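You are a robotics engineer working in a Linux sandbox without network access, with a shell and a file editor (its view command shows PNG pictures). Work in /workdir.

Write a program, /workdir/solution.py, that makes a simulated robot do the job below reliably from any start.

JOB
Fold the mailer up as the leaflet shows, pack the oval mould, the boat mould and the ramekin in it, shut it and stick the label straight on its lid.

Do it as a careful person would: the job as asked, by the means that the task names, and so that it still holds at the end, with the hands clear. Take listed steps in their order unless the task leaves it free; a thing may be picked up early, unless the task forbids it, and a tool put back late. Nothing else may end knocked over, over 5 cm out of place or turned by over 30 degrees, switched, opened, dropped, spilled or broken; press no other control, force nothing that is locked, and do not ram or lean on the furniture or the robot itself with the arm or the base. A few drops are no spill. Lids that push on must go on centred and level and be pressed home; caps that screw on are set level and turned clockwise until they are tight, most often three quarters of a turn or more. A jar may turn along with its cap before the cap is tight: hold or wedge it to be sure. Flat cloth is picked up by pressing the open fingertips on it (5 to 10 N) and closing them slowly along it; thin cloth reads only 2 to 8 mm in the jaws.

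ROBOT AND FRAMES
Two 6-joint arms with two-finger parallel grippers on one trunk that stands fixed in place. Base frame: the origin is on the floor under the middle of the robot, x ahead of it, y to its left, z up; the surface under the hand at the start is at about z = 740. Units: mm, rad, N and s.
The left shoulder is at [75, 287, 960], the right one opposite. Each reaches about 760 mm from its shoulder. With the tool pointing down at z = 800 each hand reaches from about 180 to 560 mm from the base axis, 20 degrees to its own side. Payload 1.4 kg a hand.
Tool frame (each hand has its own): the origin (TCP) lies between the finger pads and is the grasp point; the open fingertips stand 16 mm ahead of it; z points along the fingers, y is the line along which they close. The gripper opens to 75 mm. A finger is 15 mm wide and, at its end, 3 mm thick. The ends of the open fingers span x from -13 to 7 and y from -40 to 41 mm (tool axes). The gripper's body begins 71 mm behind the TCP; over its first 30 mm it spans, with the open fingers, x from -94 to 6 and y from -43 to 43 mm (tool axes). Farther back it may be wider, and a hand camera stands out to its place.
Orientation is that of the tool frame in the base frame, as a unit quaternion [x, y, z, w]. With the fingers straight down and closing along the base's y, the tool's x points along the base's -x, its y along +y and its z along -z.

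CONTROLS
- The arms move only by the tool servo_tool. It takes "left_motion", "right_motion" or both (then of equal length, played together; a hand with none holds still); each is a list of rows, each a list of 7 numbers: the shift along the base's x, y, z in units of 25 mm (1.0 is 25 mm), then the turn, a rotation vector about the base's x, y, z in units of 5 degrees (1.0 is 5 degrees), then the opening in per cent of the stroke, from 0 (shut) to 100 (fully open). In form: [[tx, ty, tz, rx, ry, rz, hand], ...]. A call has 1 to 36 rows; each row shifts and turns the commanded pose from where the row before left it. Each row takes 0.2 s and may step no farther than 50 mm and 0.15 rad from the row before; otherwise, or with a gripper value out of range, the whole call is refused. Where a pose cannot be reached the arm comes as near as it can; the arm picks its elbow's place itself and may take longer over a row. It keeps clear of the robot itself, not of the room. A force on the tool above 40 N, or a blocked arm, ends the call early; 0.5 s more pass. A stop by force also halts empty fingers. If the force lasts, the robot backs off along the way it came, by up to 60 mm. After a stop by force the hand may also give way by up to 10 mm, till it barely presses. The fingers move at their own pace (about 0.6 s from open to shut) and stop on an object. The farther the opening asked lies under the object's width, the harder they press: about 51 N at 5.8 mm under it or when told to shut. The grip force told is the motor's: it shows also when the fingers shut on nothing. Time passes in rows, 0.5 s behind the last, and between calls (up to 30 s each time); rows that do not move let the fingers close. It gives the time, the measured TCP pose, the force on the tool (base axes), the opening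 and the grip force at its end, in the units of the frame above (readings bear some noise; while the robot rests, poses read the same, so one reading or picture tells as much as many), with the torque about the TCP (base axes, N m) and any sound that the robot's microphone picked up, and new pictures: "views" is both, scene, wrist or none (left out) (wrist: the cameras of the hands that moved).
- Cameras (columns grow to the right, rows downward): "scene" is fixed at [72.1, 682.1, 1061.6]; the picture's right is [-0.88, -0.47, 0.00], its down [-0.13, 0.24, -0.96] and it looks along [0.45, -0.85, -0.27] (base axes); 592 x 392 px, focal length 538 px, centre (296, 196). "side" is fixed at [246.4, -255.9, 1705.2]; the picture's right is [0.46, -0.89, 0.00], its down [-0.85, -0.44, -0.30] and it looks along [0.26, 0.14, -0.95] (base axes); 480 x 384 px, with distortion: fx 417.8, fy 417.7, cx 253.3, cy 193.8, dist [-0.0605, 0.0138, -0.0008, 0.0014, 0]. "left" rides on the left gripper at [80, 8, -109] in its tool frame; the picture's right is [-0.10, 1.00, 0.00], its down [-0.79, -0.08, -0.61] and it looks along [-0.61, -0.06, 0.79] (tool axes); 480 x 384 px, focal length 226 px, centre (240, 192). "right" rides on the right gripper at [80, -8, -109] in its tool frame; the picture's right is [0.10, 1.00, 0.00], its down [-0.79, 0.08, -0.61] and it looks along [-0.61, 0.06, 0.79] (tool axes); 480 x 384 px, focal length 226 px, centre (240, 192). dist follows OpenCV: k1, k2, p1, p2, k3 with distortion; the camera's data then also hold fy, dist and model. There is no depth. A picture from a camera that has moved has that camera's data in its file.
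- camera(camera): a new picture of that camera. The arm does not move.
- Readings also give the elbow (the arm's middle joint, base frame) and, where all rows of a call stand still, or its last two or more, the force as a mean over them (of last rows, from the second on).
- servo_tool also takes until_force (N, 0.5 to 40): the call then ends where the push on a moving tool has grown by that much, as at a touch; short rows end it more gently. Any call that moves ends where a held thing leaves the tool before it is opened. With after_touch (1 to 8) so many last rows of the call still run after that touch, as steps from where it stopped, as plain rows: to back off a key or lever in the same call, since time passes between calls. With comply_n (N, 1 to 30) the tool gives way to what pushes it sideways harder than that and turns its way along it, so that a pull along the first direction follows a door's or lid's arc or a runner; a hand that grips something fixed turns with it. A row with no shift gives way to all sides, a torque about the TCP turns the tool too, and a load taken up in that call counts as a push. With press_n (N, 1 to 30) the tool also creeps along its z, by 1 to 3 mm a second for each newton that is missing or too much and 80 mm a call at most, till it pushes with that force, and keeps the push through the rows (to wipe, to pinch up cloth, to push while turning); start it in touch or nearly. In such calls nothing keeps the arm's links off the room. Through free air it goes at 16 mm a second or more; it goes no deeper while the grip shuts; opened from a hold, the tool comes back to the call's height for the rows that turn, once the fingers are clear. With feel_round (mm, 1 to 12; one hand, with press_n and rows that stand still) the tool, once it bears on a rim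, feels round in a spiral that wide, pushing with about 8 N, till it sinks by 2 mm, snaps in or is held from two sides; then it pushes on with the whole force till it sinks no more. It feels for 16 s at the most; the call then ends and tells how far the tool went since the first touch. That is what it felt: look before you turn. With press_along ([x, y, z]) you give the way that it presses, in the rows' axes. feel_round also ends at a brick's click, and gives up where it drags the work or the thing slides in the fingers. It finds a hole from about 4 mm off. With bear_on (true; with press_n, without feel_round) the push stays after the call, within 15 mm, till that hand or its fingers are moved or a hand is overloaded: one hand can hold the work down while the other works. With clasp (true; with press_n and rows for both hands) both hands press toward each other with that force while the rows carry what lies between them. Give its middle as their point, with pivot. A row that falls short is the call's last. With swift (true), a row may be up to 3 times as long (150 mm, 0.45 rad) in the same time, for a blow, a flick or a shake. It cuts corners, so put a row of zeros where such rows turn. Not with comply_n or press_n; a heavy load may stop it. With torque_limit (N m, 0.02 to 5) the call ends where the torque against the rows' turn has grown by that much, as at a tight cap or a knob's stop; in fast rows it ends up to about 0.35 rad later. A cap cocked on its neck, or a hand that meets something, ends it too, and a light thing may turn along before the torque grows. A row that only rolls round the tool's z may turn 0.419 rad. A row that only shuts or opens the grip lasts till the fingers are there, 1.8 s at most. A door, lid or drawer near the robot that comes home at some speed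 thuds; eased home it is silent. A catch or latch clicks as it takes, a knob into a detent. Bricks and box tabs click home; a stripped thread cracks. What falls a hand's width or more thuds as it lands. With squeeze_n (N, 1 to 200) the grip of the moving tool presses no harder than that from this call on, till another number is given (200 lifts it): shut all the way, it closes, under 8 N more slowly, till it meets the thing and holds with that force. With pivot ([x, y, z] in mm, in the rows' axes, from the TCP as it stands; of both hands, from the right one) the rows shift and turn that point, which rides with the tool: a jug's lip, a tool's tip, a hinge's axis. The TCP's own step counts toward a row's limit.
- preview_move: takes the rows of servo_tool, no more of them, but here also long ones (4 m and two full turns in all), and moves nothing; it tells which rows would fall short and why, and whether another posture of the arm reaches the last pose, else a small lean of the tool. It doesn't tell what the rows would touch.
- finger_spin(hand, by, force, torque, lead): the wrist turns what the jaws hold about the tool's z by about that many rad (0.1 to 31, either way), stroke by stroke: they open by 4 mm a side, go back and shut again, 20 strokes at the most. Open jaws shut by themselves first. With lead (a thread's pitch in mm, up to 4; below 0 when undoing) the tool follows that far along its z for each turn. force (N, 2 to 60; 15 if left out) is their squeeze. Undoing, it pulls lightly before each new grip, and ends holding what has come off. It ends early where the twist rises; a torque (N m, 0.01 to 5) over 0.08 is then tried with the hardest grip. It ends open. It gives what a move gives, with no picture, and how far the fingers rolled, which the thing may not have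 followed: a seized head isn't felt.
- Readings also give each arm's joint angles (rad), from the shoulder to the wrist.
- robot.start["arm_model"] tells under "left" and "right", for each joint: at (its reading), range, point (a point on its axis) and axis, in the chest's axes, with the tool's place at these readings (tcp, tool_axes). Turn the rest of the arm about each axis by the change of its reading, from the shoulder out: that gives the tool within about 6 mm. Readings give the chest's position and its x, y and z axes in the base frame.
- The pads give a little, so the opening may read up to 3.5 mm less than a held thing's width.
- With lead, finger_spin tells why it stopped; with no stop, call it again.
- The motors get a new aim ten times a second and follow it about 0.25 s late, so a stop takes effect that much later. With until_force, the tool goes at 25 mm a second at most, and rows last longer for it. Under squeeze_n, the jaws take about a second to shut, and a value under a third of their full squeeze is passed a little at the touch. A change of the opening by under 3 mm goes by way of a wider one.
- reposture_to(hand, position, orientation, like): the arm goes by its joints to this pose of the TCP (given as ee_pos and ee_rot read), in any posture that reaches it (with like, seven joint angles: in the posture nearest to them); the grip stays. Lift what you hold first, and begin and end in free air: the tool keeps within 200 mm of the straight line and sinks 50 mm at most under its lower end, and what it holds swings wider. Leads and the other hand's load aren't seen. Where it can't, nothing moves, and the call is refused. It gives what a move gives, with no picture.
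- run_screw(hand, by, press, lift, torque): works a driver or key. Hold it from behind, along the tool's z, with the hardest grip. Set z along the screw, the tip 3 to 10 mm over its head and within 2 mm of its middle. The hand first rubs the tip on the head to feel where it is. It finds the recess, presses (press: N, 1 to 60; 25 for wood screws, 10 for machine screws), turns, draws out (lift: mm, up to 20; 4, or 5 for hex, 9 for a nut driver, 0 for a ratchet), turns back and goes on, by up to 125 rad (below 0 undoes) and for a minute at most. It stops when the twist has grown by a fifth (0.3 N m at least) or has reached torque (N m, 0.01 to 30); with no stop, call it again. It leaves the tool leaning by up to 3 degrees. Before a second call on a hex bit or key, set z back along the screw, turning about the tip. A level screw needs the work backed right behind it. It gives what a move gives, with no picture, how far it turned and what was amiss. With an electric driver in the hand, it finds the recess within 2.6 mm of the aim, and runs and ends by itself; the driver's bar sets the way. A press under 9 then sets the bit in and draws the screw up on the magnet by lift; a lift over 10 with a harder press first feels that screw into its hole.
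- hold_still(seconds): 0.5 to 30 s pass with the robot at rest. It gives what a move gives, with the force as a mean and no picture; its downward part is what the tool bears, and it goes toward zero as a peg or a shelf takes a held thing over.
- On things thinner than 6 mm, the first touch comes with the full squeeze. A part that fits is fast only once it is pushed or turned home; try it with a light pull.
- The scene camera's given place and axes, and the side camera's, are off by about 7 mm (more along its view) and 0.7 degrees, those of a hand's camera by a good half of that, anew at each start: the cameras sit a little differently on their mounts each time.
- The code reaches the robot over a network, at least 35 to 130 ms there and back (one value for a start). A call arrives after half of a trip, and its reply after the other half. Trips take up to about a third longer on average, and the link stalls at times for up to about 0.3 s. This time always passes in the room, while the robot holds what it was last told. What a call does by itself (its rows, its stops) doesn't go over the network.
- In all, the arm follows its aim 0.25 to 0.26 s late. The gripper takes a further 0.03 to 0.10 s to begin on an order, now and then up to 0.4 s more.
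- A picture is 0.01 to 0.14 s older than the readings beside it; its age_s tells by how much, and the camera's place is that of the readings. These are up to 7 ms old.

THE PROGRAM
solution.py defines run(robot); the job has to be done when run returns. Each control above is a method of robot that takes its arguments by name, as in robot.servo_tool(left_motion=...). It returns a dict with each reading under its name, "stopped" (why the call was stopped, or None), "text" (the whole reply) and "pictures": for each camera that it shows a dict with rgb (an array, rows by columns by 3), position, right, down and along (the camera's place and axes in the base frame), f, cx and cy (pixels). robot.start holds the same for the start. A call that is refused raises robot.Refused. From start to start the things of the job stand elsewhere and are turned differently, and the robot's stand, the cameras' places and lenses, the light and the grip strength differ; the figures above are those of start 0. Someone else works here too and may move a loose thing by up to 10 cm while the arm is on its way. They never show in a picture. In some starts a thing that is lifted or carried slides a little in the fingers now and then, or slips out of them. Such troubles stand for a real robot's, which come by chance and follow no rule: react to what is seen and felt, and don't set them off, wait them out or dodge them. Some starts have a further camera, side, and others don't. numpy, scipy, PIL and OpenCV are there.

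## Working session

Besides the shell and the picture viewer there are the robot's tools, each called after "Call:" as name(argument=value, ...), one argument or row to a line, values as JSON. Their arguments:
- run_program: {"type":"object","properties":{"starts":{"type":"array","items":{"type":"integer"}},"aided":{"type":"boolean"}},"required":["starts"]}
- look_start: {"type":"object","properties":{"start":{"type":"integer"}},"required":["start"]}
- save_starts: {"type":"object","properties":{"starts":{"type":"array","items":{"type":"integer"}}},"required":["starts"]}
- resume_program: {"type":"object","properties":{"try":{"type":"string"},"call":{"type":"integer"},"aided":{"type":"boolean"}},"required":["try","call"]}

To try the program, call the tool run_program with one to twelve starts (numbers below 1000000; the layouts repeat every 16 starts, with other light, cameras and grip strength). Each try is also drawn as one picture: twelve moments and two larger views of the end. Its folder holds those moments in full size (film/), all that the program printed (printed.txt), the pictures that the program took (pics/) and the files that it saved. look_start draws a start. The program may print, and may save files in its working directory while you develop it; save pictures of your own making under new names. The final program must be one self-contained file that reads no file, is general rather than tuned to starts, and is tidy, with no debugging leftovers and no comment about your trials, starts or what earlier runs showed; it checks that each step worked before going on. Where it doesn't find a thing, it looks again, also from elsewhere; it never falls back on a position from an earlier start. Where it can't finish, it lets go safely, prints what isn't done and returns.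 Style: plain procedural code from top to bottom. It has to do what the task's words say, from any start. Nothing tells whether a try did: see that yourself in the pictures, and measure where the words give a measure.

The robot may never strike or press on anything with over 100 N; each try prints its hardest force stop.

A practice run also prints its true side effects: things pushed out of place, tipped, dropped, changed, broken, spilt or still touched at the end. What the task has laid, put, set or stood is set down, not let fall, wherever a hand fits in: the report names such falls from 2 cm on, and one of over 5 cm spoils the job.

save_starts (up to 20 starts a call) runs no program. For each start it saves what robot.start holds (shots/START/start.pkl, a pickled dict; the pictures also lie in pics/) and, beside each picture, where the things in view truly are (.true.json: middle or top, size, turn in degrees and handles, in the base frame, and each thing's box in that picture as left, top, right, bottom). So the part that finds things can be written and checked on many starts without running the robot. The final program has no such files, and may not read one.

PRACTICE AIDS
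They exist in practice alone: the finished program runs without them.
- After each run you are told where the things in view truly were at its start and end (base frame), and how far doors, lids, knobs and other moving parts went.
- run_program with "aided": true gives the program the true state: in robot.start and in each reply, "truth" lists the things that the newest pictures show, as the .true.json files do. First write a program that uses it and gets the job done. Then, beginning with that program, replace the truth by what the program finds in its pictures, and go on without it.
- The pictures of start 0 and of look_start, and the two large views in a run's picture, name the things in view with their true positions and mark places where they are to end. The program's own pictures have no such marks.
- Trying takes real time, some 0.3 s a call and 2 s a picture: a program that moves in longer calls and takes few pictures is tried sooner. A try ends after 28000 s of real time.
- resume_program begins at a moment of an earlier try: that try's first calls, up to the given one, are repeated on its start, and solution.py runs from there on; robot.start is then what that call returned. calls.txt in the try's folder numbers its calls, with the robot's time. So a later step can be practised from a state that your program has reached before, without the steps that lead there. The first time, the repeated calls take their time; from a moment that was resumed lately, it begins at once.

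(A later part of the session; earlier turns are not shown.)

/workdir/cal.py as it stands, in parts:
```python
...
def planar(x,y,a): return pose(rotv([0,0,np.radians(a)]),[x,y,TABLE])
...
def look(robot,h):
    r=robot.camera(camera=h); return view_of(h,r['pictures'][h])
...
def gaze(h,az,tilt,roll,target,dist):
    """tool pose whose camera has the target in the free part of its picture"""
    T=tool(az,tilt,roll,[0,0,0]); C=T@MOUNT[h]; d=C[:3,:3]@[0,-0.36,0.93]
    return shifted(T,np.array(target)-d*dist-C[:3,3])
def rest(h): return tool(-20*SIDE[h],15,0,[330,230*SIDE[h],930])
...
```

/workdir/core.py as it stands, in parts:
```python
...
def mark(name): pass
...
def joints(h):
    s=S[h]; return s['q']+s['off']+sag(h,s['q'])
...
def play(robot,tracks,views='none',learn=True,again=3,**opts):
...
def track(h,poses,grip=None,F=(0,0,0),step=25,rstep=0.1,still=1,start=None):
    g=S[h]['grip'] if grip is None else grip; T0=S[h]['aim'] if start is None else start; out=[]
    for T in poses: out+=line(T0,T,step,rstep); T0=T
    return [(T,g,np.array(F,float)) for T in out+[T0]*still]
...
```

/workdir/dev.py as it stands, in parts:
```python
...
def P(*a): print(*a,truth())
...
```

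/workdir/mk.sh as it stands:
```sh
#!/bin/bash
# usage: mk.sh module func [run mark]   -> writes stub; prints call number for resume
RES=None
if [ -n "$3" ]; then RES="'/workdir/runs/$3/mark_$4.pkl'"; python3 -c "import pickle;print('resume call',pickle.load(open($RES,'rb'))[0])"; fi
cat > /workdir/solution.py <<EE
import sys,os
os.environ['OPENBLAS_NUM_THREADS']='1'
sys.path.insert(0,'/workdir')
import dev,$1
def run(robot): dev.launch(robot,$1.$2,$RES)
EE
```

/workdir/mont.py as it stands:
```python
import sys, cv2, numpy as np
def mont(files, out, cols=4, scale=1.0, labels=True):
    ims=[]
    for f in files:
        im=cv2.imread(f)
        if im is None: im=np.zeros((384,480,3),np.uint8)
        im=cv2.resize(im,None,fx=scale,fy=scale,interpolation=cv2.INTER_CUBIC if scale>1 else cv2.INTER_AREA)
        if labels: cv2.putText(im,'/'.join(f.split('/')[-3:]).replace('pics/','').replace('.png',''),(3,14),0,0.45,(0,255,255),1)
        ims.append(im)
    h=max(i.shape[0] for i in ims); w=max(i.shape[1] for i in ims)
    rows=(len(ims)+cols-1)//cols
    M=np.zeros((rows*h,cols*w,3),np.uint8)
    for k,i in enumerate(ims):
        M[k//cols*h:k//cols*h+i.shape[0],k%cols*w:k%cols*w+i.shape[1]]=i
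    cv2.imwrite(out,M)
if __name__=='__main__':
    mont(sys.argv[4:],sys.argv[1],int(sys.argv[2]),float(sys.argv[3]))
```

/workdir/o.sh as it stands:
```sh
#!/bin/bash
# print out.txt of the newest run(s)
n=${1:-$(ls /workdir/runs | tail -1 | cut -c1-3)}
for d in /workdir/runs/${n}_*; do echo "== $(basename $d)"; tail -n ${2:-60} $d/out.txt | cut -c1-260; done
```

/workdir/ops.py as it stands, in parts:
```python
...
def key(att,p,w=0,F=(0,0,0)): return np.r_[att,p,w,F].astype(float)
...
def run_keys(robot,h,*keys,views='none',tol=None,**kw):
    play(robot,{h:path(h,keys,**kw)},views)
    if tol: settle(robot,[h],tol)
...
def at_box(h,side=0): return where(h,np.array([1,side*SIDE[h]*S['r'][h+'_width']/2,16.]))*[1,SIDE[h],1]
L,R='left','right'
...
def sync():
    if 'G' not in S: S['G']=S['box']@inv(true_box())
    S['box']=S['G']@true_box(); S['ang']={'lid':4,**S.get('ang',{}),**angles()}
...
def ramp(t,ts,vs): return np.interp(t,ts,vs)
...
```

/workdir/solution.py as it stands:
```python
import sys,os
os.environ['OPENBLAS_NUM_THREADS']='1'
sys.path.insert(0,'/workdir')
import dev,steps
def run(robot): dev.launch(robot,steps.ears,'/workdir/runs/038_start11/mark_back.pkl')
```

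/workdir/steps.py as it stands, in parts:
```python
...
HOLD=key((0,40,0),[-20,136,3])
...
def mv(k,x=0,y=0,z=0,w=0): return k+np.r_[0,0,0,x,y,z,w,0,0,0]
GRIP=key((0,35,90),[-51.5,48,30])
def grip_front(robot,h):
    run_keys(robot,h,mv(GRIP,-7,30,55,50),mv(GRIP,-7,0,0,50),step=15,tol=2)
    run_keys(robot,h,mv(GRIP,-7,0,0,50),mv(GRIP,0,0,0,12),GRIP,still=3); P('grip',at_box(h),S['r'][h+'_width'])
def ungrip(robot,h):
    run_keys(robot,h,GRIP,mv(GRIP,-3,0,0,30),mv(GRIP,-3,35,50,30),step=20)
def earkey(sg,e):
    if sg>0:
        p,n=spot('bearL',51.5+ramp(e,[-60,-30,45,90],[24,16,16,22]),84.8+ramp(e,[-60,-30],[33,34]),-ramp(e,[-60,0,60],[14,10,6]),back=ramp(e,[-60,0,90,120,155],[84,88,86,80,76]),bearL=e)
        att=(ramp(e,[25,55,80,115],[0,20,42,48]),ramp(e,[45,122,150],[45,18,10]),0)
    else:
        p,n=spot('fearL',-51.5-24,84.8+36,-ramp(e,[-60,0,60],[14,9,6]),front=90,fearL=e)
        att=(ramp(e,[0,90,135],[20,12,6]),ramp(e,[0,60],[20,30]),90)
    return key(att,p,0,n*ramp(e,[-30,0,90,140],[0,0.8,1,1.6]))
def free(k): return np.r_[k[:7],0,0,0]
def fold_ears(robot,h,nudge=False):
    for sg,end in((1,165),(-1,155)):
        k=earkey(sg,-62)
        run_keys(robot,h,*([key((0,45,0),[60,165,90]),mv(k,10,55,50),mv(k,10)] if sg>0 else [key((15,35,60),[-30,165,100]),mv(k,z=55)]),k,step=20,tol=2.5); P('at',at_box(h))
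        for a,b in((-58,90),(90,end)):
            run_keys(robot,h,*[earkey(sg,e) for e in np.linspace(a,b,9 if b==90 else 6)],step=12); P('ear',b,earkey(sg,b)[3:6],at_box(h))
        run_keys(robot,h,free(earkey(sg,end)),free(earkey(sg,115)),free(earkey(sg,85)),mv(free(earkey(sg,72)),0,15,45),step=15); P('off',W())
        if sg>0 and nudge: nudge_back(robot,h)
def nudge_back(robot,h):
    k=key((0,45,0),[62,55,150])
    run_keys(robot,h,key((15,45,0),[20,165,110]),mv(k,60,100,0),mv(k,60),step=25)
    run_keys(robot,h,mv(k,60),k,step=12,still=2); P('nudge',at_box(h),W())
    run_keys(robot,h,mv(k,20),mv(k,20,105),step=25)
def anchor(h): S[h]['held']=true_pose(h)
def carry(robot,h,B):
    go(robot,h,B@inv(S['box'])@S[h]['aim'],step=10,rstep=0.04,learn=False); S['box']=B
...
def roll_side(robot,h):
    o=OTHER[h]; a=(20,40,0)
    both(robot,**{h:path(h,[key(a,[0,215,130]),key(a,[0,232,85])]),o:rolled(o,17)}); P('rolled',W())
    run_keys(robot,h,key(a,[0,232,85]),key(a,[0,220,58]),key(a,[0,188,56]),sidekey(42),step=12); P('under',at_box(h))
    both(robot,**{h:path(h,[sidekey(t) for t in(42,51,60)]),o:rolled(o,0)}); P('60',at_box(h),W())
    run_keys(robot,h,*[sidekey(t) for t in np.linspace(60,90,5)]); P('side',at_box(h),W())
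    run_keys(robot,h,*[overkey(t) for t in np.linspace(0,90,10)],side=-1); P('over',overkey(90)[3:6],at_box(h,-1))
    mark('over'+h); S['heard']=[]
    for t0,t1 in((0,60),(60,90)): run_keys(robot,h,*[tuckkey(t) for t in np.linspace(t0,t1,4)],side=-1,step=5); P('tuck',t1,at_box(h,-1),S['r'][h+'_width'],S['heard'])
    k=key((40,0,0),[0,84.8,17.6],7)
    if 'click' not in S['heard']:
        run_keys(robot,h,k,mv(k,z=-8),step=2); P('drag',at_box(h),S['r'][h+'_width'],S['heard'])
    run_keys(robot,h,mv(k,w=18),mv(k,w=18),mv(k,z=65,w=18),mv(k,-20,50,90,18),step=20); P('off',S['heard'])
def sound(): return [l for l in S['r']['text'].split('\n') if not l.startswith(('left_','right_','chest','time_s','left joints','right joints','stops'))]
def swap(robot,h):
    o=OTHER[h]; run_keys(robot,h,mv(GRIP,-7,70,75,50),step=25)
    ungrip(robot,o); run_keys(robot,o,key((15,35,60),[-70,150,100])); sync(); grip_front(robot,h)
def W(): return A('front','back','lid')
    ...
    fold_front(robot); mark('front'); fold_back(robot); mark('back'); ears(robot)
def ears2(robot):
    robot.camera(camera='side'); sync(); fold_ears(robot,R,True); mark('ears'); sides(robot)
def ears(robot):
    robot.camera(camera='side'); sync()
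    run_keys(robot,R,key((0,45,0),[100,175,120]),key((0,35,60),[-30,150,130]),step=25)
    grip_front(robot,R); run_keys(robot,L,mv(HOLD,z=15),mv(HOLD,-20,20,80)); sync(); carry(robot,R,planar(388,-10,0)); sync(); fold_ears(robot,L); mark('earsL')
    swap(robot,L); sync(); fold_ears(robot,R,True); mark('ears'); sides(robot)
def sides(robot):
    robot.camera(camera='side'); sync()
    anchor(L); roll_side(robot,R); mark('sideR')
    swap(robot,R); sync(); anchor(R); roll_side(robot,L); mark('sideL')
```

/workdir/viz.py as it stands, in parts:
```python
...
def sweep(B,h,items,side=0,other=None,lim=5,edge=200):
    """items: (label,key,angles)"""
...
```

```bash
cd /workdir; python3 - <<'E'
s=open('steps.py').read()
a=s.index('def fold_ears'); b=s.index('def nudge_back')
s=s[:a]+'''def fold_ear(robot,h,sg):
    k=earkey(sg,-62); end=165 if sg>0 else 155
    run_keys(robot,h,*([key((0,45,0),[60,165,90]),mv(k,10,55,50),mv(k,10)] if sg>0 else [key((15,35,60),[-30,165,100]),mv(k,z=55)]),k,step=20,tol=2.5); P('at',at_box(h))
    for a,b in((-58,90),(90,end)):
        run_keys(robot,h,*[earkey(sg,e) for e in np.linspace(a,b,9 if b==90 else 6)],step=12); P('ear',b,earkey(sg,b)[3:6],at_box(h))
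    run_keys(robot,h,free(earkey(sg,end)),free(earkey(sg,115)),free(earkey(sg,85)),mv(free(earkey(sg,72)),0,15,45),step=15); P('off',W())
LID=key((2,40,90),[55,45,135])
def grip_lid(robot,h):
    run_keys(robot,h,key((5,40,60),[30,190,170],75),mv(LID,5,95,75,75),mv(LID,5,w=75),step=20,tol=3)
    run_keys(robot,h,mv(LID,5,w=75),mv(LID,w=15),LID,LID,LID+np.r_[np.zeros(9),-5],still=2); P('lid',at_box(h),S['r'][h+'_width'],W())
def ungrip_lid(robot,h):
    run_keys(robot,h,LID,mv(LID,w=30),mv(LID,0,95,75,30),key((5,40,60),[20,190,150],30),step=25)
'''+s[b:]
s=s.replace("back=ramp(e,[-60,0,90,120,155],[84,88,86,80,76])","back=ramp(e,[-60,0,90,120,155],[86,88,88,86,84])").replace("[0,0.8,1,1.6]))","[0,0.8,1,2.6 if sg>0 else 1.6]))")
a=s.index('def ears2')
s=s[:a]+'''def ears(robot):
    robot.camera(camera='side'); sync()
    run_keys(robot,R,key((0,45,0),[100,175,120]),key((0,35,60),[-30,150,130]),step=25)
    grip_front(robot,R); run_keys(robot,L,mv(HOLD,z=15),mv(HOLD,-20,20,80)); sync(); carry(robot,R,planar(392,-10,0)); sync()
    grip_lid(robot,L); ungrip(robot,R); sync(); fold_ear(robot,R,1); mark('bearR')
    ungrip_lid(robot,L); sync(); grip_lid(robot,R); sync(); fold_ear(robot,L,1); mark('bearL'); sides(robot)
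def sides(robot):
    robot.camera(camera='side'); sync()
    run_keys(robot,L,key((15,35,60),[-70,150,100]),step=25); grip_front(robot,L); ungrip_lid(robot,R); sync(); fold_ear(robot,R,-1); mark('ears')
    sync(); anchor(L); roll_side(robot,R); mark('sideR')
    swap(robot,R); sync(); fold_ear(robot,L,-1); sync(); anchor(R); roll_side(robot,L); mark('sideL')
'''
open('steps.py','w').write(s)
E
cat > t1.py <<'E'
from steps import *
import viz
B=planar(385,-10,0); S['box']=B
base=dict(front=90,back=89,lid=0,fearL=-42,fearR=-42,bearL=-36,bearR=-36)
for h in (L,R):
  viz.sweep(B,h,[(e,earkey(1,e),{**base,'bear'+h[0].upper():max(e,-36)}) for e in(-62,0,45,90,120,140,165)],other=LID,lim=5)
  viz.sweep(B,h,[(i,k,base) for i,k in enumerate([key((5,40,60),[30,190,170],75),mv(LID,5,95,75,75),mv(LID,5,w=75),LID])],other=GRIP,lim=8)
E
python3 t1.py; ./mk.sh steps ears 038_start11 back
```

```text
-62: f+/bearL=4  LR 
0: f-/bearL=4 f+/bearL=4  LR 
45: f-/bearL=0 f+/bearL=2  LR 
90: f-/bearL=0 f+/bearL=3  LR 
120: f-/bearL=1 f+/bearL=3  LR 
140: f-/bearL=1 f+/bearL=1  LR 
165: f-/bearL=-0 f+/bearL=-0 f+/lid=0 f+/wingL=0 f-/lid=0 f-/wingL=3  LR 
0:   LR 
1:   LR 
2:   LR 
3: f+/flap=-4 f-/lid=-3 f+/lid=-2 f-/flap=-1  LR 
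-62: f-/bearR=4  LR 
0: f+/bearR=4 f-/bearR=4  LR 
45: f+/bearR=0 f-/bearR=2  LR 
90: f+/bearR=0 f-/bearR=3  LR 
120: f+/bearR=1 f-/bearR=3  LR 
140: f+/bearR=1 f-/bearR=1  LR 
165: f+/bearR=-0 f-/bearR=-0 f-/lid=0 f-/wingR=0 f+/lid=0 f+/wingR=3  LR 
0:   LR 
1:   LR 
2:   LR 
3: f-/flap=-4 f+/lid=-3 f-/lid=-2 f+/flap=-1  LR 
resume call 70
```

```bash
cd /workdir; sed -i 's/ramp(e,\[25,55,80,115\],\[0,20,42,48\])/ramp(e,[25,55,80,115,150],[0,20,42,48,53])/' steps.py; python3 t1.py | sed -n 5,7p
```

```text
120: f-/bearL=1 f+/bearL=3  LR 
140: f-/bearL=1 f+/bearL=1 cam/table=15 LR 
165: f-/bearL=-0 f+/bearL=0 cam/table=11 LR 
```

Call:
resume_program(
  try="038_start11",
  call=70,
  aided=true,
)

```text
start 11: the program ran to its end; ended at 310 s after 67 calls; force stops 0; side effects: sb box front is still touched; picture: runs/047_start11/film.png
truly, at the start (base frame, mm): mailer middle [427.0, -25.0, 741.0], turned -90.0 degrees; oval mould middle [450.0, -374.0, 749.0], turned -26.0 degrees; mailer inside top [431.0, -25.0, 743.0], turned -90.0 degrees; boat mould middle [470.0, 304.0, 748.0], turned 167.0 degrees; ramekin middle [577.0, 300.0, 751.0], turned 129.0 degrees; label middle [524.0, -355.0, 815.0], turned -90.0 degrees; mailer right front ear middle [348.0, -132.0, 741.0], turned to -0.0 degrees (shut 90.0, open 0.0); mailer left front ear middle [348.0, 83.0, 741.0], turned to -0.0 degrees (shut 90.0, open 0.0); mailer right wall top middle [427.0, -174.0, 741.0], turned to -0.0 degrees (shut 90.0, open 0.0); mailer right outer wall middle [427.0, -142.0, 741.0], turned to -0.0 degrees (shut 90.0, open 0.0); mailer right inner wall middle [427.0, -206.0, 741.0], turned to -0.0 degrees (shut 90.0, open 0.0); mailer left wall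 top middle [427.0, 125.0, 741.0], turned to -0.0 degrees (shut 90.0, open 0.0); mailer left outer wall middle [427.0, 93.0, 741.0], turned to -0.0 degrees (shut 90.0, open 0.0); mailer left inner wall middle [427.0, 157.0, 741.0], turned to -0.0 degrees (shut 90.0, open 0.0); mailer front wall middle [347.0, -24.0, 741.0], turned to -0.0 degrees (shut 90.0, open 0.0); mailer right back ear middle [506.0, -132.0, 741.0], turned to 0.0 degrees (shut 90.0, open 0.0)
truly, at the end (base frame, mm): mailer middle [404.0, -3.0, 743.0], turned -89.0 degrees; oval mould middle [450.0, -374.0, 749.0], turned -26.0 degrees; mailer inside top [408.0, -3.0, 744.0], turned -89.0 degrees; boat mould middle [470.0, 304.0, 748.0], turned 167.0 degrees; ramekin middle [577.0, 300.0, 751.0], turned 129.0 degrees; label middle [524.0, -355.0, 815.0], turned -90.0 degrees; mailer right front ear middle [376.0, -89.0, 769.0], turned to 89.5 degrees (shut 90.0, open 0.0); mailer right inner wall middle [405.0, -85.0, 773.0], turned to 98.7 degrees (shut 90.0, open 0.0); mailer front wall middle [353.0, -4.0, 771.0], turned to 90.4 degrees (shut 90.0, open 0.0); mailer right outer wall middle [405.0, -92.0, 771.0], turned to 89.6 degrees (shut 90.0, open 0.0); mailer right wall top middle [405.0, -89.0, 800.0], turned to 80.5 degrees (shut 90.0, open 0.0); mailer left wall top middle [403.0, 82.0, 803.0], turned to 78.1 degrees (shut 90.0, open 0.0); mailer left lid wing middle [456.0, 95.0, 852.0], turned to -0.0 degrees (shut 90.0, open 0.0); mailer left outer wall middle [403.0, 85.0, 773.0], turned to 89.6 degrees (shut 90.0, open 0.0); mailer left front ear middle [374.0, 82.0, 771.0], turned to 89.5 degrees (shut 90.0, open 0.0); mailer left inner wall middle [403.0, 78.0, 775.0], turned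 to 101.0 degrees (shut 90.0, open 0.0)
truly, parts that move: mailer right front ear turns from 90 (shut) to 0 (open) degrees: -0 at the start, -42 to 163.6 on the way, 89.5 at the end; mailer left front ear turns from 90 (shut) to 0 (open) degrees: -0 at the start, -42 to 163.9 on the way, 89.5 at the end; mailer right wall top turns from 90 (shut) to 0 (open) degrees: -0 at the start, -0 to 80.5 on the way, 80.5 at the end; mailer right outer wall turns from 90 (shut) to 0 (open) degrees: -0 at the start, -0 to 90.3 on the way, 89.6 at the end; mailer right inner wall turns from 90 (shut) to 0 (open) degrees: -0 at the start, -0 to 105.6 on the way, 98.7 at the end; mailer left wall top turns from 90 (shut) to 0 (open) degrees: -0 at the start, -0 to 98.9 on the way, 78.1 at the end; mailer left outer wall turns from 90 (shut) to 0 (open) degrees: -0 at the start, -0.2 to 90.4 on the way, 89.6 at the end; mailer left inner wall turns from 90 (shut) to 0 (open) degrees: -0 at the start, -0.1 to 107.5 on the way, 101 at the end
```

```bash
cd /workdir; ./o.sh
```

```text
== 047_start11
75 grip [-54.7  46.1  30. ] 2.1 Lbear=-36 Lfear=-42 Ltop=2 Rfear=-42 back=93 front=90 @[420.0, -21.0, 742.0] -5 t0
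80 lid [ 52.7  46.1 133.3] 2.3 front=89.0 back=87.7 lid=4.2 Rbear=-36 back=88 flap=2 lid=4 @[386.0, -5.0, 742.0] 1 t0
83 at [87.8 88.3 22.3] Rbear=-31 @[386.0, -5.0, 741.0] 1 t0
84 ear 90 [18.3 90.8 24.7] [22.8 93.6 29.9] Rbear=79 @[385.0, -4.0, 741.0] 0 t0
85 ear 165 [39.3 53.5 24.9] [44.5 58.6 27.6] Rbear=172 @[388.0, -4.0, 742.0] 1 t0
86 off front~88.8 back~88.8 lid=2.9 Rbear=90 @[389.0, -4.0, 741.0] 1 t0
86 MARK bearR
89 lid [ 53.8  48.3 130.5] 2.1 front=88.8 back=90.5 lid=1.4 back=90 lid=1 @[396.0, -3.0, 741.0] 1 t0
91 at [88.6 87.5 21.5]  @[396.0, -3.0, 741.0] 1 t0
92 ear 90 [18.3 90.8 24.7] [22.7 93.8 30.7] Lbear=76 @[395.0, -3.0, 741.0] 1 t0
93 ear 165 [39.3 53.5 24.9] [43.  60.5 23.2] Lbear=172 @[398.0, -4.0, 742.0] 1 t0
94 off front~88.8 back~91.3 lid=0.9 Lbear=90 @[399.0, -4.0, 742.0] 1 t0
94 MARK bearL
99 grip [-51.9  46.   31. ] 2.2  @[398.0, -4.0, 741.0] 1 t0
103 at [-89.   89.8  26.9]  @[399.0, -4.0, 742.0] 1 t0
104 ear 90 [-15.5  90.8  25.5] [-22.5  94.   20.7] Rfear=86 @[403.0, 1.0, 742.0] 2 t0
105 ear 155 [-30.8  54.7  25.5] [-28.3  57.   24.7] Rfear=164 back=89 @[402.0, 1.0, 741.0] 1 t0
106 off front=90.7 back~88.9 lid~0.3 Rfear=86 @[402.0, 1.0, 742.0] 1 t0
106 MARK ears
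107 rolled front=90.2 back=88.8 lid~0.3 Louter=14 @[400.0, 4.0, 770.0] 1 t17
108 under [  0.7 173.6  69.7] Rinner=3 Router=6 @[399.0, 6.0, 769.0] 1 t17
109 60 [ -3.7 145.9  91.4] front=92.2 back~88.8 lid~0.3 Louter=1 Rinner=7 Router=53 front=92 @[401.0, -2.0, 744.0] 1 t1
110 side [ -8.   95.5 103.3] front=91.0 back~88.8 lid~0.3 Rfear=89 Router=84 @[401.0, 0.0, 742.0] 1 t0
111 over [-8.  39.  61.1] [-7.3 37.3 60.7] Rinner=12 Router=88 @[401.0, 0.0, 742.0] 2 t0
111 MARK overright
112 tuck 60 [ 2.6 56.1 25.2] 32.9 [] Rinner=49 Router=90 @[402.0, 0.0, 742.0] 2 t0
113 STOP stopped in row 8 (right hand): the held thing left the tool; the comma
114 tuck 90 [ 6.8 76.3 23.5] 9.5 [] Rinner=101 front=90 @[405.0, 2.0, 741.0] 2 t0
115 drag [ 6.2 81.5 22.4] 9.1 []  @[405.0, 2.0, 742.0] 2 t0
116 off [] Rinner=99 @[402.0, 0.0, 742.0] 1 t0
116 MARK sideR
121 grip [-51.7  47.4  29.4] 2.1  @[401.0, -1.0, 742.0] 1 t0
124 at [-88.7  88.5  26.2]  @[401.0, -1.0, 742.0] 1 t0
125 ear 90 [-15.5  90.8  25.5] [-21.2  94.4  23.8] Lfear=80 @[406.0, -6.0, 742.0] 0 t0
126 ear 155 [-30.8  54.7  25.5] [-31.1  59.2  25.4] Lfear=164 @[405.0, -6.0, 742.0] 0 t0
127 off front=90.4 back~88.8 lid~0.3 Lfear=86 @[405.0, -5.0, 742.0] 0 t0
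128 rolled front=90.6 back=88.8 lid=0.2  @[403.0, -11.0, 767.0] 0 t17
129 under [ -3.8 175.3  66.6] Linner=2 Louter=5 @[403.0, -11.0, 767.0] 0 t17
130 60 [ -4.9 146.4  89.2] front=90.6 back~88.8 lid~0.2 Linner=7 Louter=52 Ltop=8 @[403.0, -1.0, 744.0] 1 t1
131 side [ -6.6  96.1 103.7] front=90.6 back~88.8 lid~0.2 Lfear=89 Louter=83 Ltop=7 @[401.0, -4.0, 742.0] 1 t0
132 over [-8.  39.  61.1] [-7.1 36.4 59.3] Linner=12 Louter=88 Ltop=88 @[402.0, -4.0, 742.0] 1 t0
132 MARK overleft
133 tuck 60 [ 2.4 55.4 27.7] 32.5 [] Linner=47 Louter=90 Ltop=99 @[402.0, -5.0, 742.0] 0 t0
134 STOP stopped in row 8 (left hand): the held thing left the tool; the comman
135 tuck 90 [ 7.  75.9 26.1] 9.4 [] Linner=105 Ltop=75 @[406.0, -7.0, 741.0] -1 t0
136 drag [ 7.5 80.4 26. ] 8.8 []  @[406.0, -7.0, 741.0] -1 t0
137 off [] Linner=101 Ltop=78 @[404.0, -3.0, 743.0] 1 t1
137 MARK sideL
137 MARK end
137 END real 287 cpu 5 sim 310.2
```

```bash
cd /workdir; python3 - <<'E'
s=open('steps.py').read()
a=s.index("    k=key((40,0,0),[0,84.8,17.6],7)"); b=s.index('def sound')
s=s[:a]+'''    k=key((40,0,0),[0,84.8,17.6],25)
    run_keys(robot,h,k,k,mv(k,z=65),step=20); P('off',S['heard'])
    if 'click' not in S['heard']: seat(robot,h)
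    run_keys(robot,h,key((30,20,0),[-20,135,110],10),step=20)
def seat(robot,h):
    a=(25,45,0)
    run_keys(robot,h,key((35,10,0),[0,75,90]),key(a,[3,63,75]),key(a,[3,63,54]),key(a,[3,63,54],0,(0,0,-10)),step=10,still=2); P('seat',at_box(h),S['heard'])
    run_keys(robot,h,key(a,[3,63,54]),key(a,[0,70,90]),step=20); P('off',S['heard'])
'''+s[b:]
s+='''def t(robot):
    robot.camera(camera='side'); sync()
    anchor(L); roll_side(robot,R); mark('sideR')
    swap(robot,R); sync(); fold_ear(robot,L,-1); sync(); anchor(R); roll_side(robot,L); mark('sideL')
    ungrip(robot,R); robot.camera(camera='side'); robot.camera(camera='scene')
'''
open('steps.py','w').write(s)
E
./mk.sh steps t 047_start11 ears
```

```text
resume call 106
```

Call:
resume_program(
  try="047_start11",
  call=106,
  aided=true,
)

```text
start 11: the program ran to its end; ended at 323 s after 41 calls; force stops 0; side effects: none; picture: runs/048_start11/film.png
truly, at the start (base frame, mm): mailer middle [427.0, -25.0, 741.0], turned -90.0 degrees; oval mould middle [450.0, -374.0, 749.0], turned -26.0 degrees; mailer inside top [431.0, -25.0, 743.0], turned -90.0 degrees; boat mould middle [470.0, 304.0, 748.0], turned 167.0 degrees; ramekin middle [577.0, 300.0, 751.0], turned 129.0 degrees; label middle [524.0, -355.0, 815.0], turned -90.0 degrees; mailer right front ear middle [348.0, -132.0, 741.0], turned to -0.0 degrees (shut 90.0, open 0.0); mailer left front ear middle [348.0, 83.0, 741.0], turned to -0.0 degrees (shut 90.0, open 0.0); mailer right wall top middle [427.0, -174.0, 741.0], turned to -0.0 degrees (shut 90.0, open 0.0); mailer right outer wall middle [427.0, -142.0, 741.0], turned to -0.0 degrees (shut 90.0, open 0.0); mailer right inner wall middle [427.0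, -206.0, 741.0], turned to -0.0 degrees (shut 90.0, open 0.0); mailer left wall top middle [427.0, 125.0, 741.0], turned to -0.0 degrees (shut 90.0, open 0.0); mailer left outer wall middle [427.0, 93.0, 741.0], turned to -0.0 degrees (shut 90.0, open 0.0); mailer left inner wall middle [427.0, 157.0, 741.0], turned to -0.0 degrees (shut 90.0, open 0.0); mailer front wall middle [347.0, -24.0, 741.0], turned to -0.0 degrees (shut 90.0, open 0.0); mailer right back ear middle [506.0, -132.0, 741.0], turned to 0.0 degrees (shut 90.0, open 0.0)
truly, at the end (base frame, mm): mailer middle [401.0, -7.0, 741.0], turned -87.0 degrees; oval mould middle [450.0, -374.0, 749.0], turned -26.0 degrees; mailer inside top [405.0, -7.0, 743.0], turned -87.0 degrees; boat mould middle [470.0, 304.0, 748.0], turned 167.0 degrees; ramekin middle [577.0, 300.0, 751.0], turned 129.0 degrees; label middle [524.0, -355.0, 815.0], turned -90.0 degrees; mailer right wall top middle [405.0, -93.0, 799.0], turned to 94.8 degrees (shut 90.0, open 0.0); mailer right front ear middle [376.0, -94.0, 769.0], turned to 89.4 degrees (shut 90.0, open 0.0); mailer right outer wall middle [405.0, -96.0, 771.0], turned to 89.5 degrees (shut 90.0, open 0.0); mailer right inner wall middle [405.0, -89.0, 771.0], turned to 84.5 degrees (shut 90.0, open 0.0); mailer left wall top middle [397.0, 78.0, 799.0], turned to 94.1 degrees (shut 90.0, open 0.0); mailer left lid wing middle [455.0, 93.0, 850.0], turned to -0.6 degrees (shut 90.0, open 0.0); mailer front wall middle [350.0, -10.0, 770.0], turned to 90.5 degrees (shut 90.0, open 0.0); mailer left outer wall middle [397.0, 81.0, 771.0], turned to 89.5 degrees (shut 90.0, open 0.0); mailer left front ear middle [368.0, 76.0, 769.0], turned to 89.4 degrees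 (shut 90.0, open 0.0); mailer left inner wall middle [397.0, 74.0, 771.0], turned to 85.2 degrees (shut 90.0, open 0.0)
truly, parts that move: mailer right front ear turns from 90 (shut) to 0 (open) degrees: -0 at the start, -42 to 163.4 on the way, 89.4 at the end; mailer left front ear turns from 90 (shut) to 0 (open) degrees: -0 at the start, -42 to 164.2 on the way, 89.4 at the end; mailer right wall top turns from 90 (shut) to 0 (open) degrees: -0 at the start, -0 to 94.8 on the way, 94.8 at the end; mailer right outer wall turns from 90 (shut) to 0 (open) degrees: -0 at the start, -0 to 90.4 on the way, 89.5 at the end; mailer right inner wall turns from 90 (shut) to 0 (open) degrees: -0 at the start, -0 to 106.7 on the way, 84.5 at the end; mailer left wall top turns from 90 (shut) to 0 (open) degrees: -0 at the start, -0 to 98.5 on the way, 94.1 at the end; mailer left outer wall turns from 90 (shut) to 0 (open) degrees: -0 at the start, -0.2 to 90.3 on the way, 89.5 at the end; mailer left inner wall turns from 90 (shut) to 0 (open) degrees: -0 at the start, -0.1 to 105.6 on the way, 85.2 at the end
```

```bash
cd /workdir; ./o.sh; ls runs/048_start11/pics | tail -4
```

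```text
== 048_start11
108 rolled front=90.4 back=89.0 lid~? Lbear=90 Lfear=-42 Louter=14 Ltop=2 back=89 front=90 @[400.0, 3.0, 771.0] 1 t17
109 under [ -1.5 173.6  68.9] Rbear=90 Rfear=86 Rinner=3 Router=6 @[399.0, 5.0, 770.0] 1 t17
110 60 [ -3.2 146.1  92.1] front=91.8 back~89.0 lid~? Louter=1 Rinner=7 Router=52 @[402.0, -2.0, 745.0] 1 t1
111 side [ -8.4  96.3 102.3] front=91.2 back~89.0 lid~? Rfear=89 Router=82 @[400.0, 1.0, 742.0] 1 t0
112 over [-8.  39.  61.1] [-7.4 37.3 60.7] Rinner=12 Router=88 @[400.0, 0.0, 742.0] 1 t0
112 MARK overright
113 tuck 60 [ 2.7 54.6 26.7] 33.0 [] Rinner=48 Router=90 @[400.0, 0.0, 742.0] 2 t0
114 STOP stopped in row 8 (right hand): the held thing left the tool; the comma
115 tuck 90 [ 8.1 75.9 25. ] 9.6 [] Rinner=103 @[404.0, 2.0, 741.0] 2 t0
116 off [] Rinner=100 @[401.0, 0.0, 742.0] 2 t0
117 seat [ 1.2 63.1 48.8] ['click'] Rinner=84 back=86 @[400.0, 0.0, 742.0] 2 t0
118 off ['click']  @[399.0, 0.0, 742.0] 2 t0
119 MARK sideR
125 grip [-51.5  47.9  30.3] 2.4  @[399.0, 0.0, 742.0] 2 t0
129 at [-88.4  89.9  25.7]  @[399.0, 0.0, 742.0] 2 t0
130 ear 90 [-15.5  90.8  25.5] [-23.1  92.1  24.2] Lfear=84 @[404.0, -5.0, 742.0] 1 t0
131 ear 155 [-30.8  54.7  25.5] [-31.8  60.3  24.1] Lfear=164 @[403.0, -5.0, 742.0] 2 t0
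132 off front=90.7 back~86.2 lid~0.1 Lfear=87 @[403.0, -4.0, 742.0] 2 t0
133 rolled front=90.7 back=86.2 lid~0.1  @[403.0, -8.0, 767.0] 1 t17
134 under [ -0.8 173.8  69.1] Linner=4 Louter=6 Ltop=4 @[404.0, -9.0, 767.0] 1 t17
135 60 [ -4.9 144.5  92.5] front=90.8 back~86.2 lid~0.1 Linner=7 Louter=52 Ltop=8 @[403.0, -1.0, 746.0] 2 t1
136 side [ -6.9  92.9 105.6] front=90.8 back~86.2 lid~0.1 Lfear=89 Louter=83 @[400.0, -6.0, 742.0] 2 t0
137 over [-8.  39.  61.1] [-7.  35.6 62.2] Linner=12 Louter=87 Ltop=86 @[401.0, -6.0, 742.0] 2 t0
137 MARK overleft
138 tuck 60 [ 1.  53.1 27. ] 32.8 [] Lbear=93 Linner=48 Louter=90 Ltop=98 @[401.0, -6.0, 742.0] 1 t0
139 STOP stopped in row 8 (left hand): the held thing left the tool; the comman
140 tuck 90 [ 5.8 74.5 24.3] 9.4 [] Lbear=90 Linner=103 Ltop=78 @[405.0, -7.0, 741.0] 1 t0
141 off [] Linner=99 Ltop=80 @[403.0, -4.0, 742.0] 1 t0
142 seat [ 0.4 64.5 48.2] ['click'] Linner=85 Ltop=94 @[402.0, -4.0, 741.0] 2 t0
143 off ['click']  @[402.0, -4.0, 742.0] 2 t0
144 MARK sideL
147 MARK end
147 END real 224 cpu 3 sim None
186_side.json
186_side.png
187_scene.json
187_scene.png
```

```bash
cd /workdir; python3 mont.py /tmp/m.png 2 1.3 runs/048_start11/pics/186_side.png runs/048_start11/pics/187_scene.png
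```

```text
(no output)
```

View /tmp/m.png

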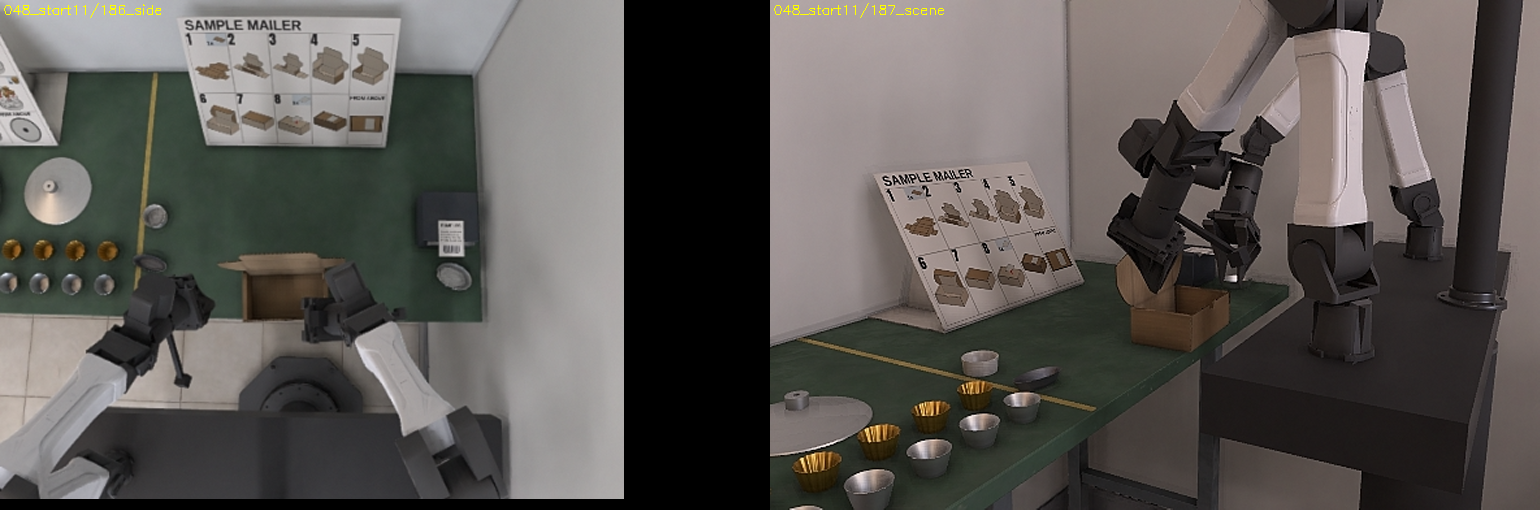

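```bash
cd /workdir
cat > exp9.py <<'E'
from steps import *
import pickle
def tr(name): return [a for a in dev.R[0].known.values() if a['name']==name][0]
def G(p): return at(S['G'],p)
def shot(robot,h,az,tilt,roll,p,d,name):
    T=gaze(h,az,tilt,roll,p,d); e=ik(h,T,joints(h))[1]
    if e>2: print('skip',name,e); return
    go(robot,h,T,grip=75,step=35,still=2); v=look(robot,h); pickle.dump((v,S['G']),open(name+'.pkl','wb')); cv2.imwrite(name+'.png',v['rgb'][...,::-1]); P(name,tip(h))
def run(robot):
    robot.camera(camera='side'); sync()
    for n in('oval mould','boat mould','ramekin','label'): print(tr(n))
    play(robot,{h:track(h,[rest(h)],step=35,grip=75) for h in HANDS})
    o,b,r,l=[G(tr(n)['centre']) for n in('oval mould','boat mould','ramekin','label')]
    shot(robot,L,0,25,0,b,190,'boat'); shot(robot,L,0,25,0,r,190,'ram'); shot(robot,L,0,0,0,(b+r)/2,250,'both')
    shot(robot,R,0,30,0,o,230,'oval'); shot(robot,R,0,30,0,l,190,'label'); shot(robot,R,-25,45,0,l,200,'label2'); shot(robot,R,0,60,0,l,220,'label3'); shot(robot,R,0,80,0,l,200,'label4')
E
./mk.sh exp9 run 048_start11 end
```

```text
resume call 147
```

Call:
resume_program(
  try="048_start11",
  call=147,
  aided=true,
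)

```text
start 11: the program ran to its end; ended at 340 s after 14 calls; force stops 0; side effects: none; picture: runs/049_start11/film.png
truly, at the start (base frame, mm): mailer middle [427.0, -25.0, 741.0], turned -90.0 degrees; oval mould middle [450.0, -374.0, 749.0], turned -26.0 degrees; mailer inside top [431.0, -25.0, 743.0], turned -90.0 degrees; boat mould middle [470.0, 304.0, 748.0], turned 167.0 degrees; ramekin middle [577.0, 300.0, 751.0], turned 129.0 degrees; label middle [524.0, -355.0, 815.0], turned -90.0 degrees; mailer right front ear middle [348.0, -132.0, 741.0], turned to -0.0 degrees (shut 90.0, open 0.0); mailer left front ear middle [348.0, 83.0, 741.0], turned to -0.0 degrees (shut 90.0, open 0.0); mailer right wall top middle [427.0, -174.0, 741.0], turned to -0.0 degrees (shut 90.0, open 0.0); mailer right outer wall middle [427.0, -142.0, 741.0], turned to -0.0 degrees (shut 90.0, open 0.0); mailer right inner wall middle [427.0, -206.0, 741.0], turned to -0.0 degrees (shut 90.0, open 0.0); mailer left wall top middle [427.0, 125.0, 741.0], turned to -0.0 degrees (shut 90.0, open 0.0); mailer left outer wall middle [427.0, 93.0, 741.0], turned to -0.0 degrees (shut 90.0, open 0.0); mailer left inner wall middle [427.0, 157.0, 741.0], turned to -0.0 degrees (shut 90.0, open 0.0); mailer front wall middle [347.0, -24.0, 741.0], turned to -0.0 degrees (shut 90.0, open 0.0); mailer right back ear middle [506.0, -132.0, 741.0], turned to 0.0 degrees (shut 90.0, open 0.0)
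truly, at the end (base frame, mm): mailer middle [397.0, -36.0, 741.0], turned -86.0 degrees; oval mould middle [450.0, -374.0, 749.0], turned -26.0 degrees; mailer inside top [401.0, -36.0, 743.0], turned -86.0 degrees; boat mould middle [470.0, 304.0, 748.0], turned 167.0 degrees; ramekin middle [577.0, 300.0, 751.0], turned 129.0 degrees; label middle [524.0, -355.0, 815.0], turned -90.0 degrees; fluted gold cup middle [494.0, 400.0, 753.0], turned -128.0 degrees; label feeder middle [569.0, -355.0, 777.0], turned -90.0 degrees; plain silver cup middle [418.0, 400.0, 753.0], turned -128.0 degrees; fluted gold cup middle [494.0, 475.0, 753.0], turned -141.0 degrees; mailer right wall top middle [404.0, -160.0, 790.0], turned to 53.0 degrees (shut 90.0, open 0.0); mailer right lid wing middle [465.0, -130.0, 849.0], turned to -1.3 degrees (shut 90.0, open 0.0); mailer right inner wall middle [403.0, -131.0, 799.0], turned to 63.6 degrees (shut 90.0, open 0.0); mailer right outer wall middle [403.0, -143.0, 764.0], turned to 51.4 degrees (shut 90.0, open 0.0); plain silver cup middle [418.0, 475.0, 753.0], turned -141.0 degrees; mailer right back ear middle [434.0, -120.0, 771.0], turned to 86.3 degrees (shut 90.0, open 0.0)
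truly, parts that move: mailer right front ear turns from 90 (shut) to 0 (open) degrees: -0 at the start, -0 to 90 on the way, 86.5 at the end; mailer left front ear turns from 90 (shut) to 0 (open) degrees: -0 at the start, -41.8 to 163.5 on the way, 89.4 at the end; mailer right wall top turns from 90 (shut) to 0 (open) degrees: -0 at the start, -0 to 99.4 on the way, 53 at the end; mailer right outer wall turns from 90 (shut) to 0 (open) degrees: -0 at the start, -0 to 90.4 on the way, 51.4 at the end; mailer right inner wall turns from 90 (shut) to 0 (open) degrees: -0 at the start, -0 to 108.9 on the way, 63.6 at the end; mailer left wall top turns from 90 (shut) to 0 (open) degrees: -0 at the start, -0 to 98.2 on the way, 92.7 at the end; mailer left outer wall turns from 90 (shut) to 0 (open) degrees: -0 at the start, -0 to 90.4 on the way, 89.5 at the end; mailer left inner wall turns from 90 (shut) to 0 (open) degrees: -0 at the start, -0 to 107 on the way, 86.3 at the end
```

```bash
cd /workdir; ./o.sh; cd runs/049*; python3 ../../mont.py /tmp/m.png 4 1 boat.png ram.png both.png oval.png label*.png
```

```text
== 049_start11
148 {'name': 'oval mould', 'centre': [450.0, -374.0, 749.0], 'size': [54.0, 81.0, 19.0], 'yaw': -26.0, 'tilt': 0, 'foot_top_z': [740.0, 759.0]}
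148 {'name': 'boat mould', 'centre': [470.0, 304.0, 748.0], 'size': [34.0, 82.0, 17.0], 'yaw': 167.0, 'tilt': 0, 'foot_top_z': [740.0, 757.0]}
148 {'name': 'ramekin', 'centre': [577.0, 300.0, 751.0], 'size': [52.0, 52.0, 22.0], 'yaw': 129.0, 'tilt': 0, 'foot_top_z': [740.0, 762.0]}
148 {'name': 'label', 'centre': [524.0, -355.0, 815.0], 'size': [52.0, 76.0, 0.0], 'yaw': -90.0, 'tilt': 0, 'foot_top_z': [815.0, 816.0]}
151 boat [489.  288.  803.8] Rfear=86 Rinner=64 Router=51 Rtop=53 @[397.0, -36.0, 741.0] 4 t0
153 ram [592.1 281.1 811.7] Rbear=86 @[397.0, -36.0, 741.0] 4 t0
153 skip both 41.75265202432951
155 oval [ 409.6 -383.7  837.5]  @[397.0, -36.0, 741.0] 4 t0
157 label [ 517.5 -367.8  883.4]  @[397.0, -36.0, 741.0] 4 t0
159 label2 [ 492.7 -353.3  877.5]  @[397.0, -36.0, 741.0] 4 t0
161 label3 [ 455.2 -362.7  871.2]  @[397.0, -36.0, 741.0] 4 t0
161 skip label4 9.066215600518918
161 MARK end
161 END real 20 cpu 2 sim None[ WARN:0@0.062] global loadsave.cpp:275 findDecoder imread_('both.png'): can't open/read file: check file path/integrity
```

View /tmp/m.png

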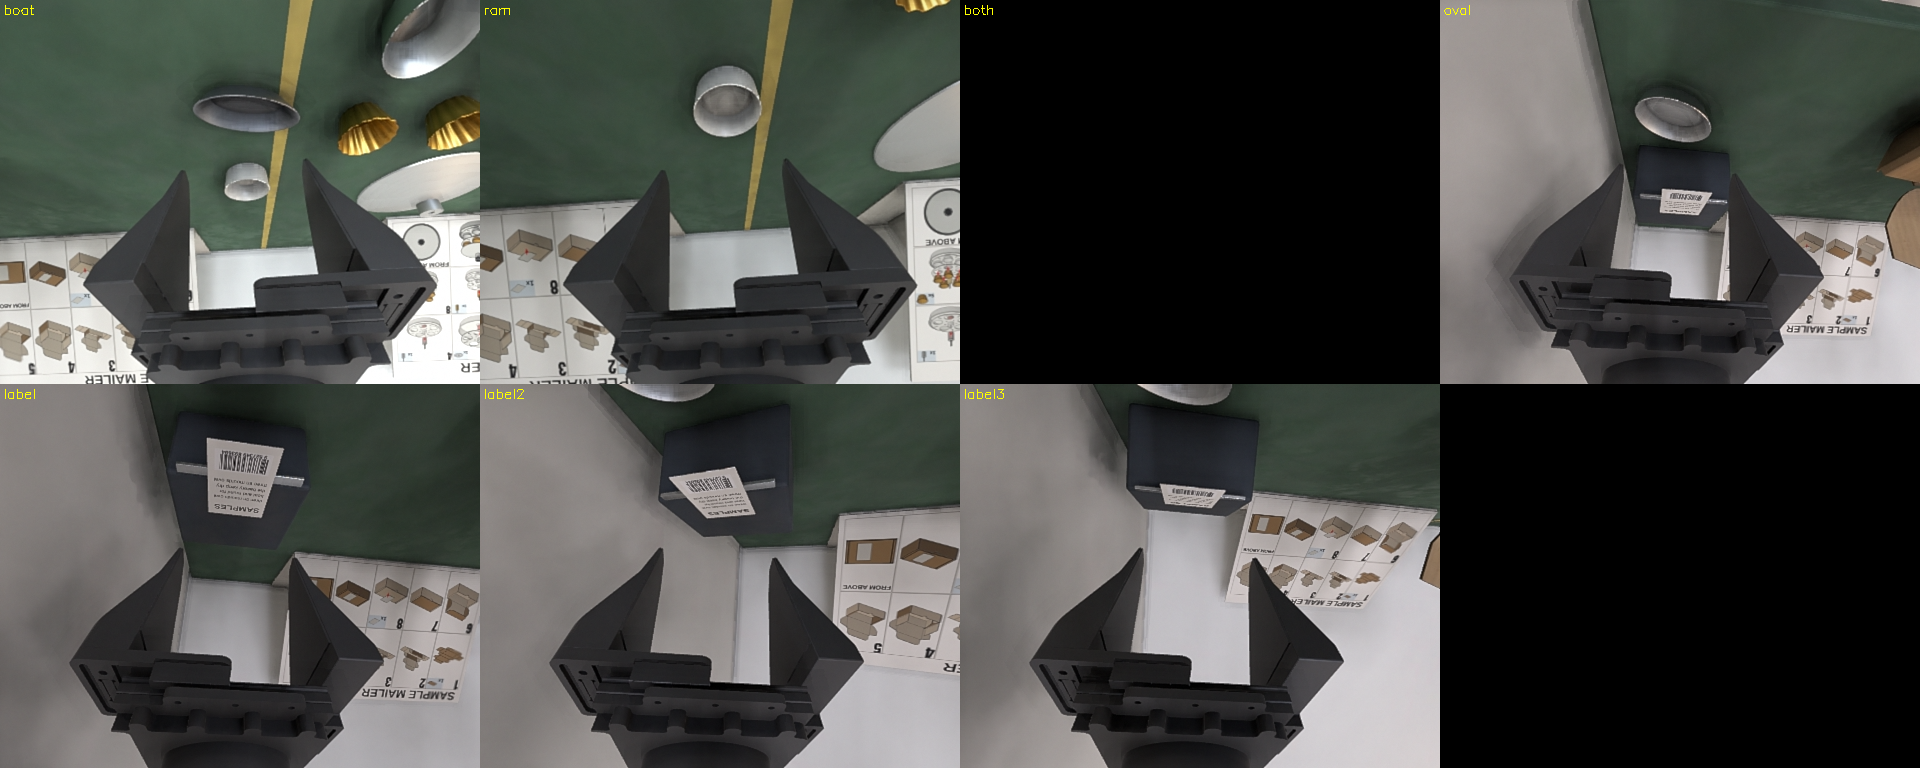

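```bash
cd /workdir; cat > /tmp/arr.py <<'E'
import numpy as np
from scipy.optimize import minimize
AB=[(40.5,27),(41,17),(26,26)]
th=np.linspace(0,2*np.pi,360,endpoint=False); D=np.c_[np.cos(th),np.sin(th)]
def sup(x,k,D):
    a,b=AB[k]; t=x[2]; u=D@[np.cos(t),np.sin(t)]; v=D@[-np.sin(t),np.cos(t)]; return np.hypot(a*u,b*v)
def cl(x):
    X=x[:9].reshape(3,3); out=[]
    for k in range(3):
        s=sup(X[k],k,np.eye(2)); out+=[50-X[k,0]-s[0],X[k,0]-s[0]+46,75-X[k,1]-s[1],X[k,1]-s[1]+75]
        for j in range(k): out.append((D@(X[k,:2]-X[j,:2])-sup(X[k],k,D)-sup(X[j],j,D)).max())
    return np.array(out)
rng=np.random.default_rng(0); res=[]
for i in range(120):
    x=np.r_[np.c_[rng.uniform(-20,20,3),rng.uniform(-50,50,3),rng.uniform(0,np.pi,3)].ravel(),0]
    r=minimize(lambda x:-x[9],x,constraints=dict(type='ineq',fun=lambda x:cl(x)-x[9]),method='SLSQP',options=dict(maxiter=150))
    X=r.x[:9].reshape(3,3).copy(); X[:,2]=(np.degrees(X[:,2])+90)%180-90
    if X[0,1]>0: X[:,1:]*=-1
    res.append((round(cl(r.x).min(),1),X.round().astype(int).tolist()))
seen=set()
for c,X in sorted(res,reverse=True):
    if c in seen: continue
    seen.add(c); print(c,X)
    if len(seen)>9: break
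E
python3 /tmp/arr.py
```

```text
4.8 [[18, -30, 79], [-24, 12, -90], [19, 44, 79]]
4.1 [[6, -43, 10], [28, 30, -82], [-16, 10, 52]]
4.0 [[6, -43, 10], [5, 53, -8], [-16, 10, 88]]
3.5 [[7, -6, 13], [6, -55, 2], [-17, 46, 72]]
3.4 [[20, -9, -88], [-25, -31, -84], [-17, 46, 79]]
3.3 [[5, -43, 21], [-26, 17, 90], [21, 18, 22]]
2.8 [[20, -23, -87], [-26, -31, -87], [21, 46, -13]]
2.7 [[20, -23, 90], [-26, -23, -90], [18, 46, 34]]
2.6 [[7, -9, -3], [-2, -55, -3], [5, 46, -43]]
```

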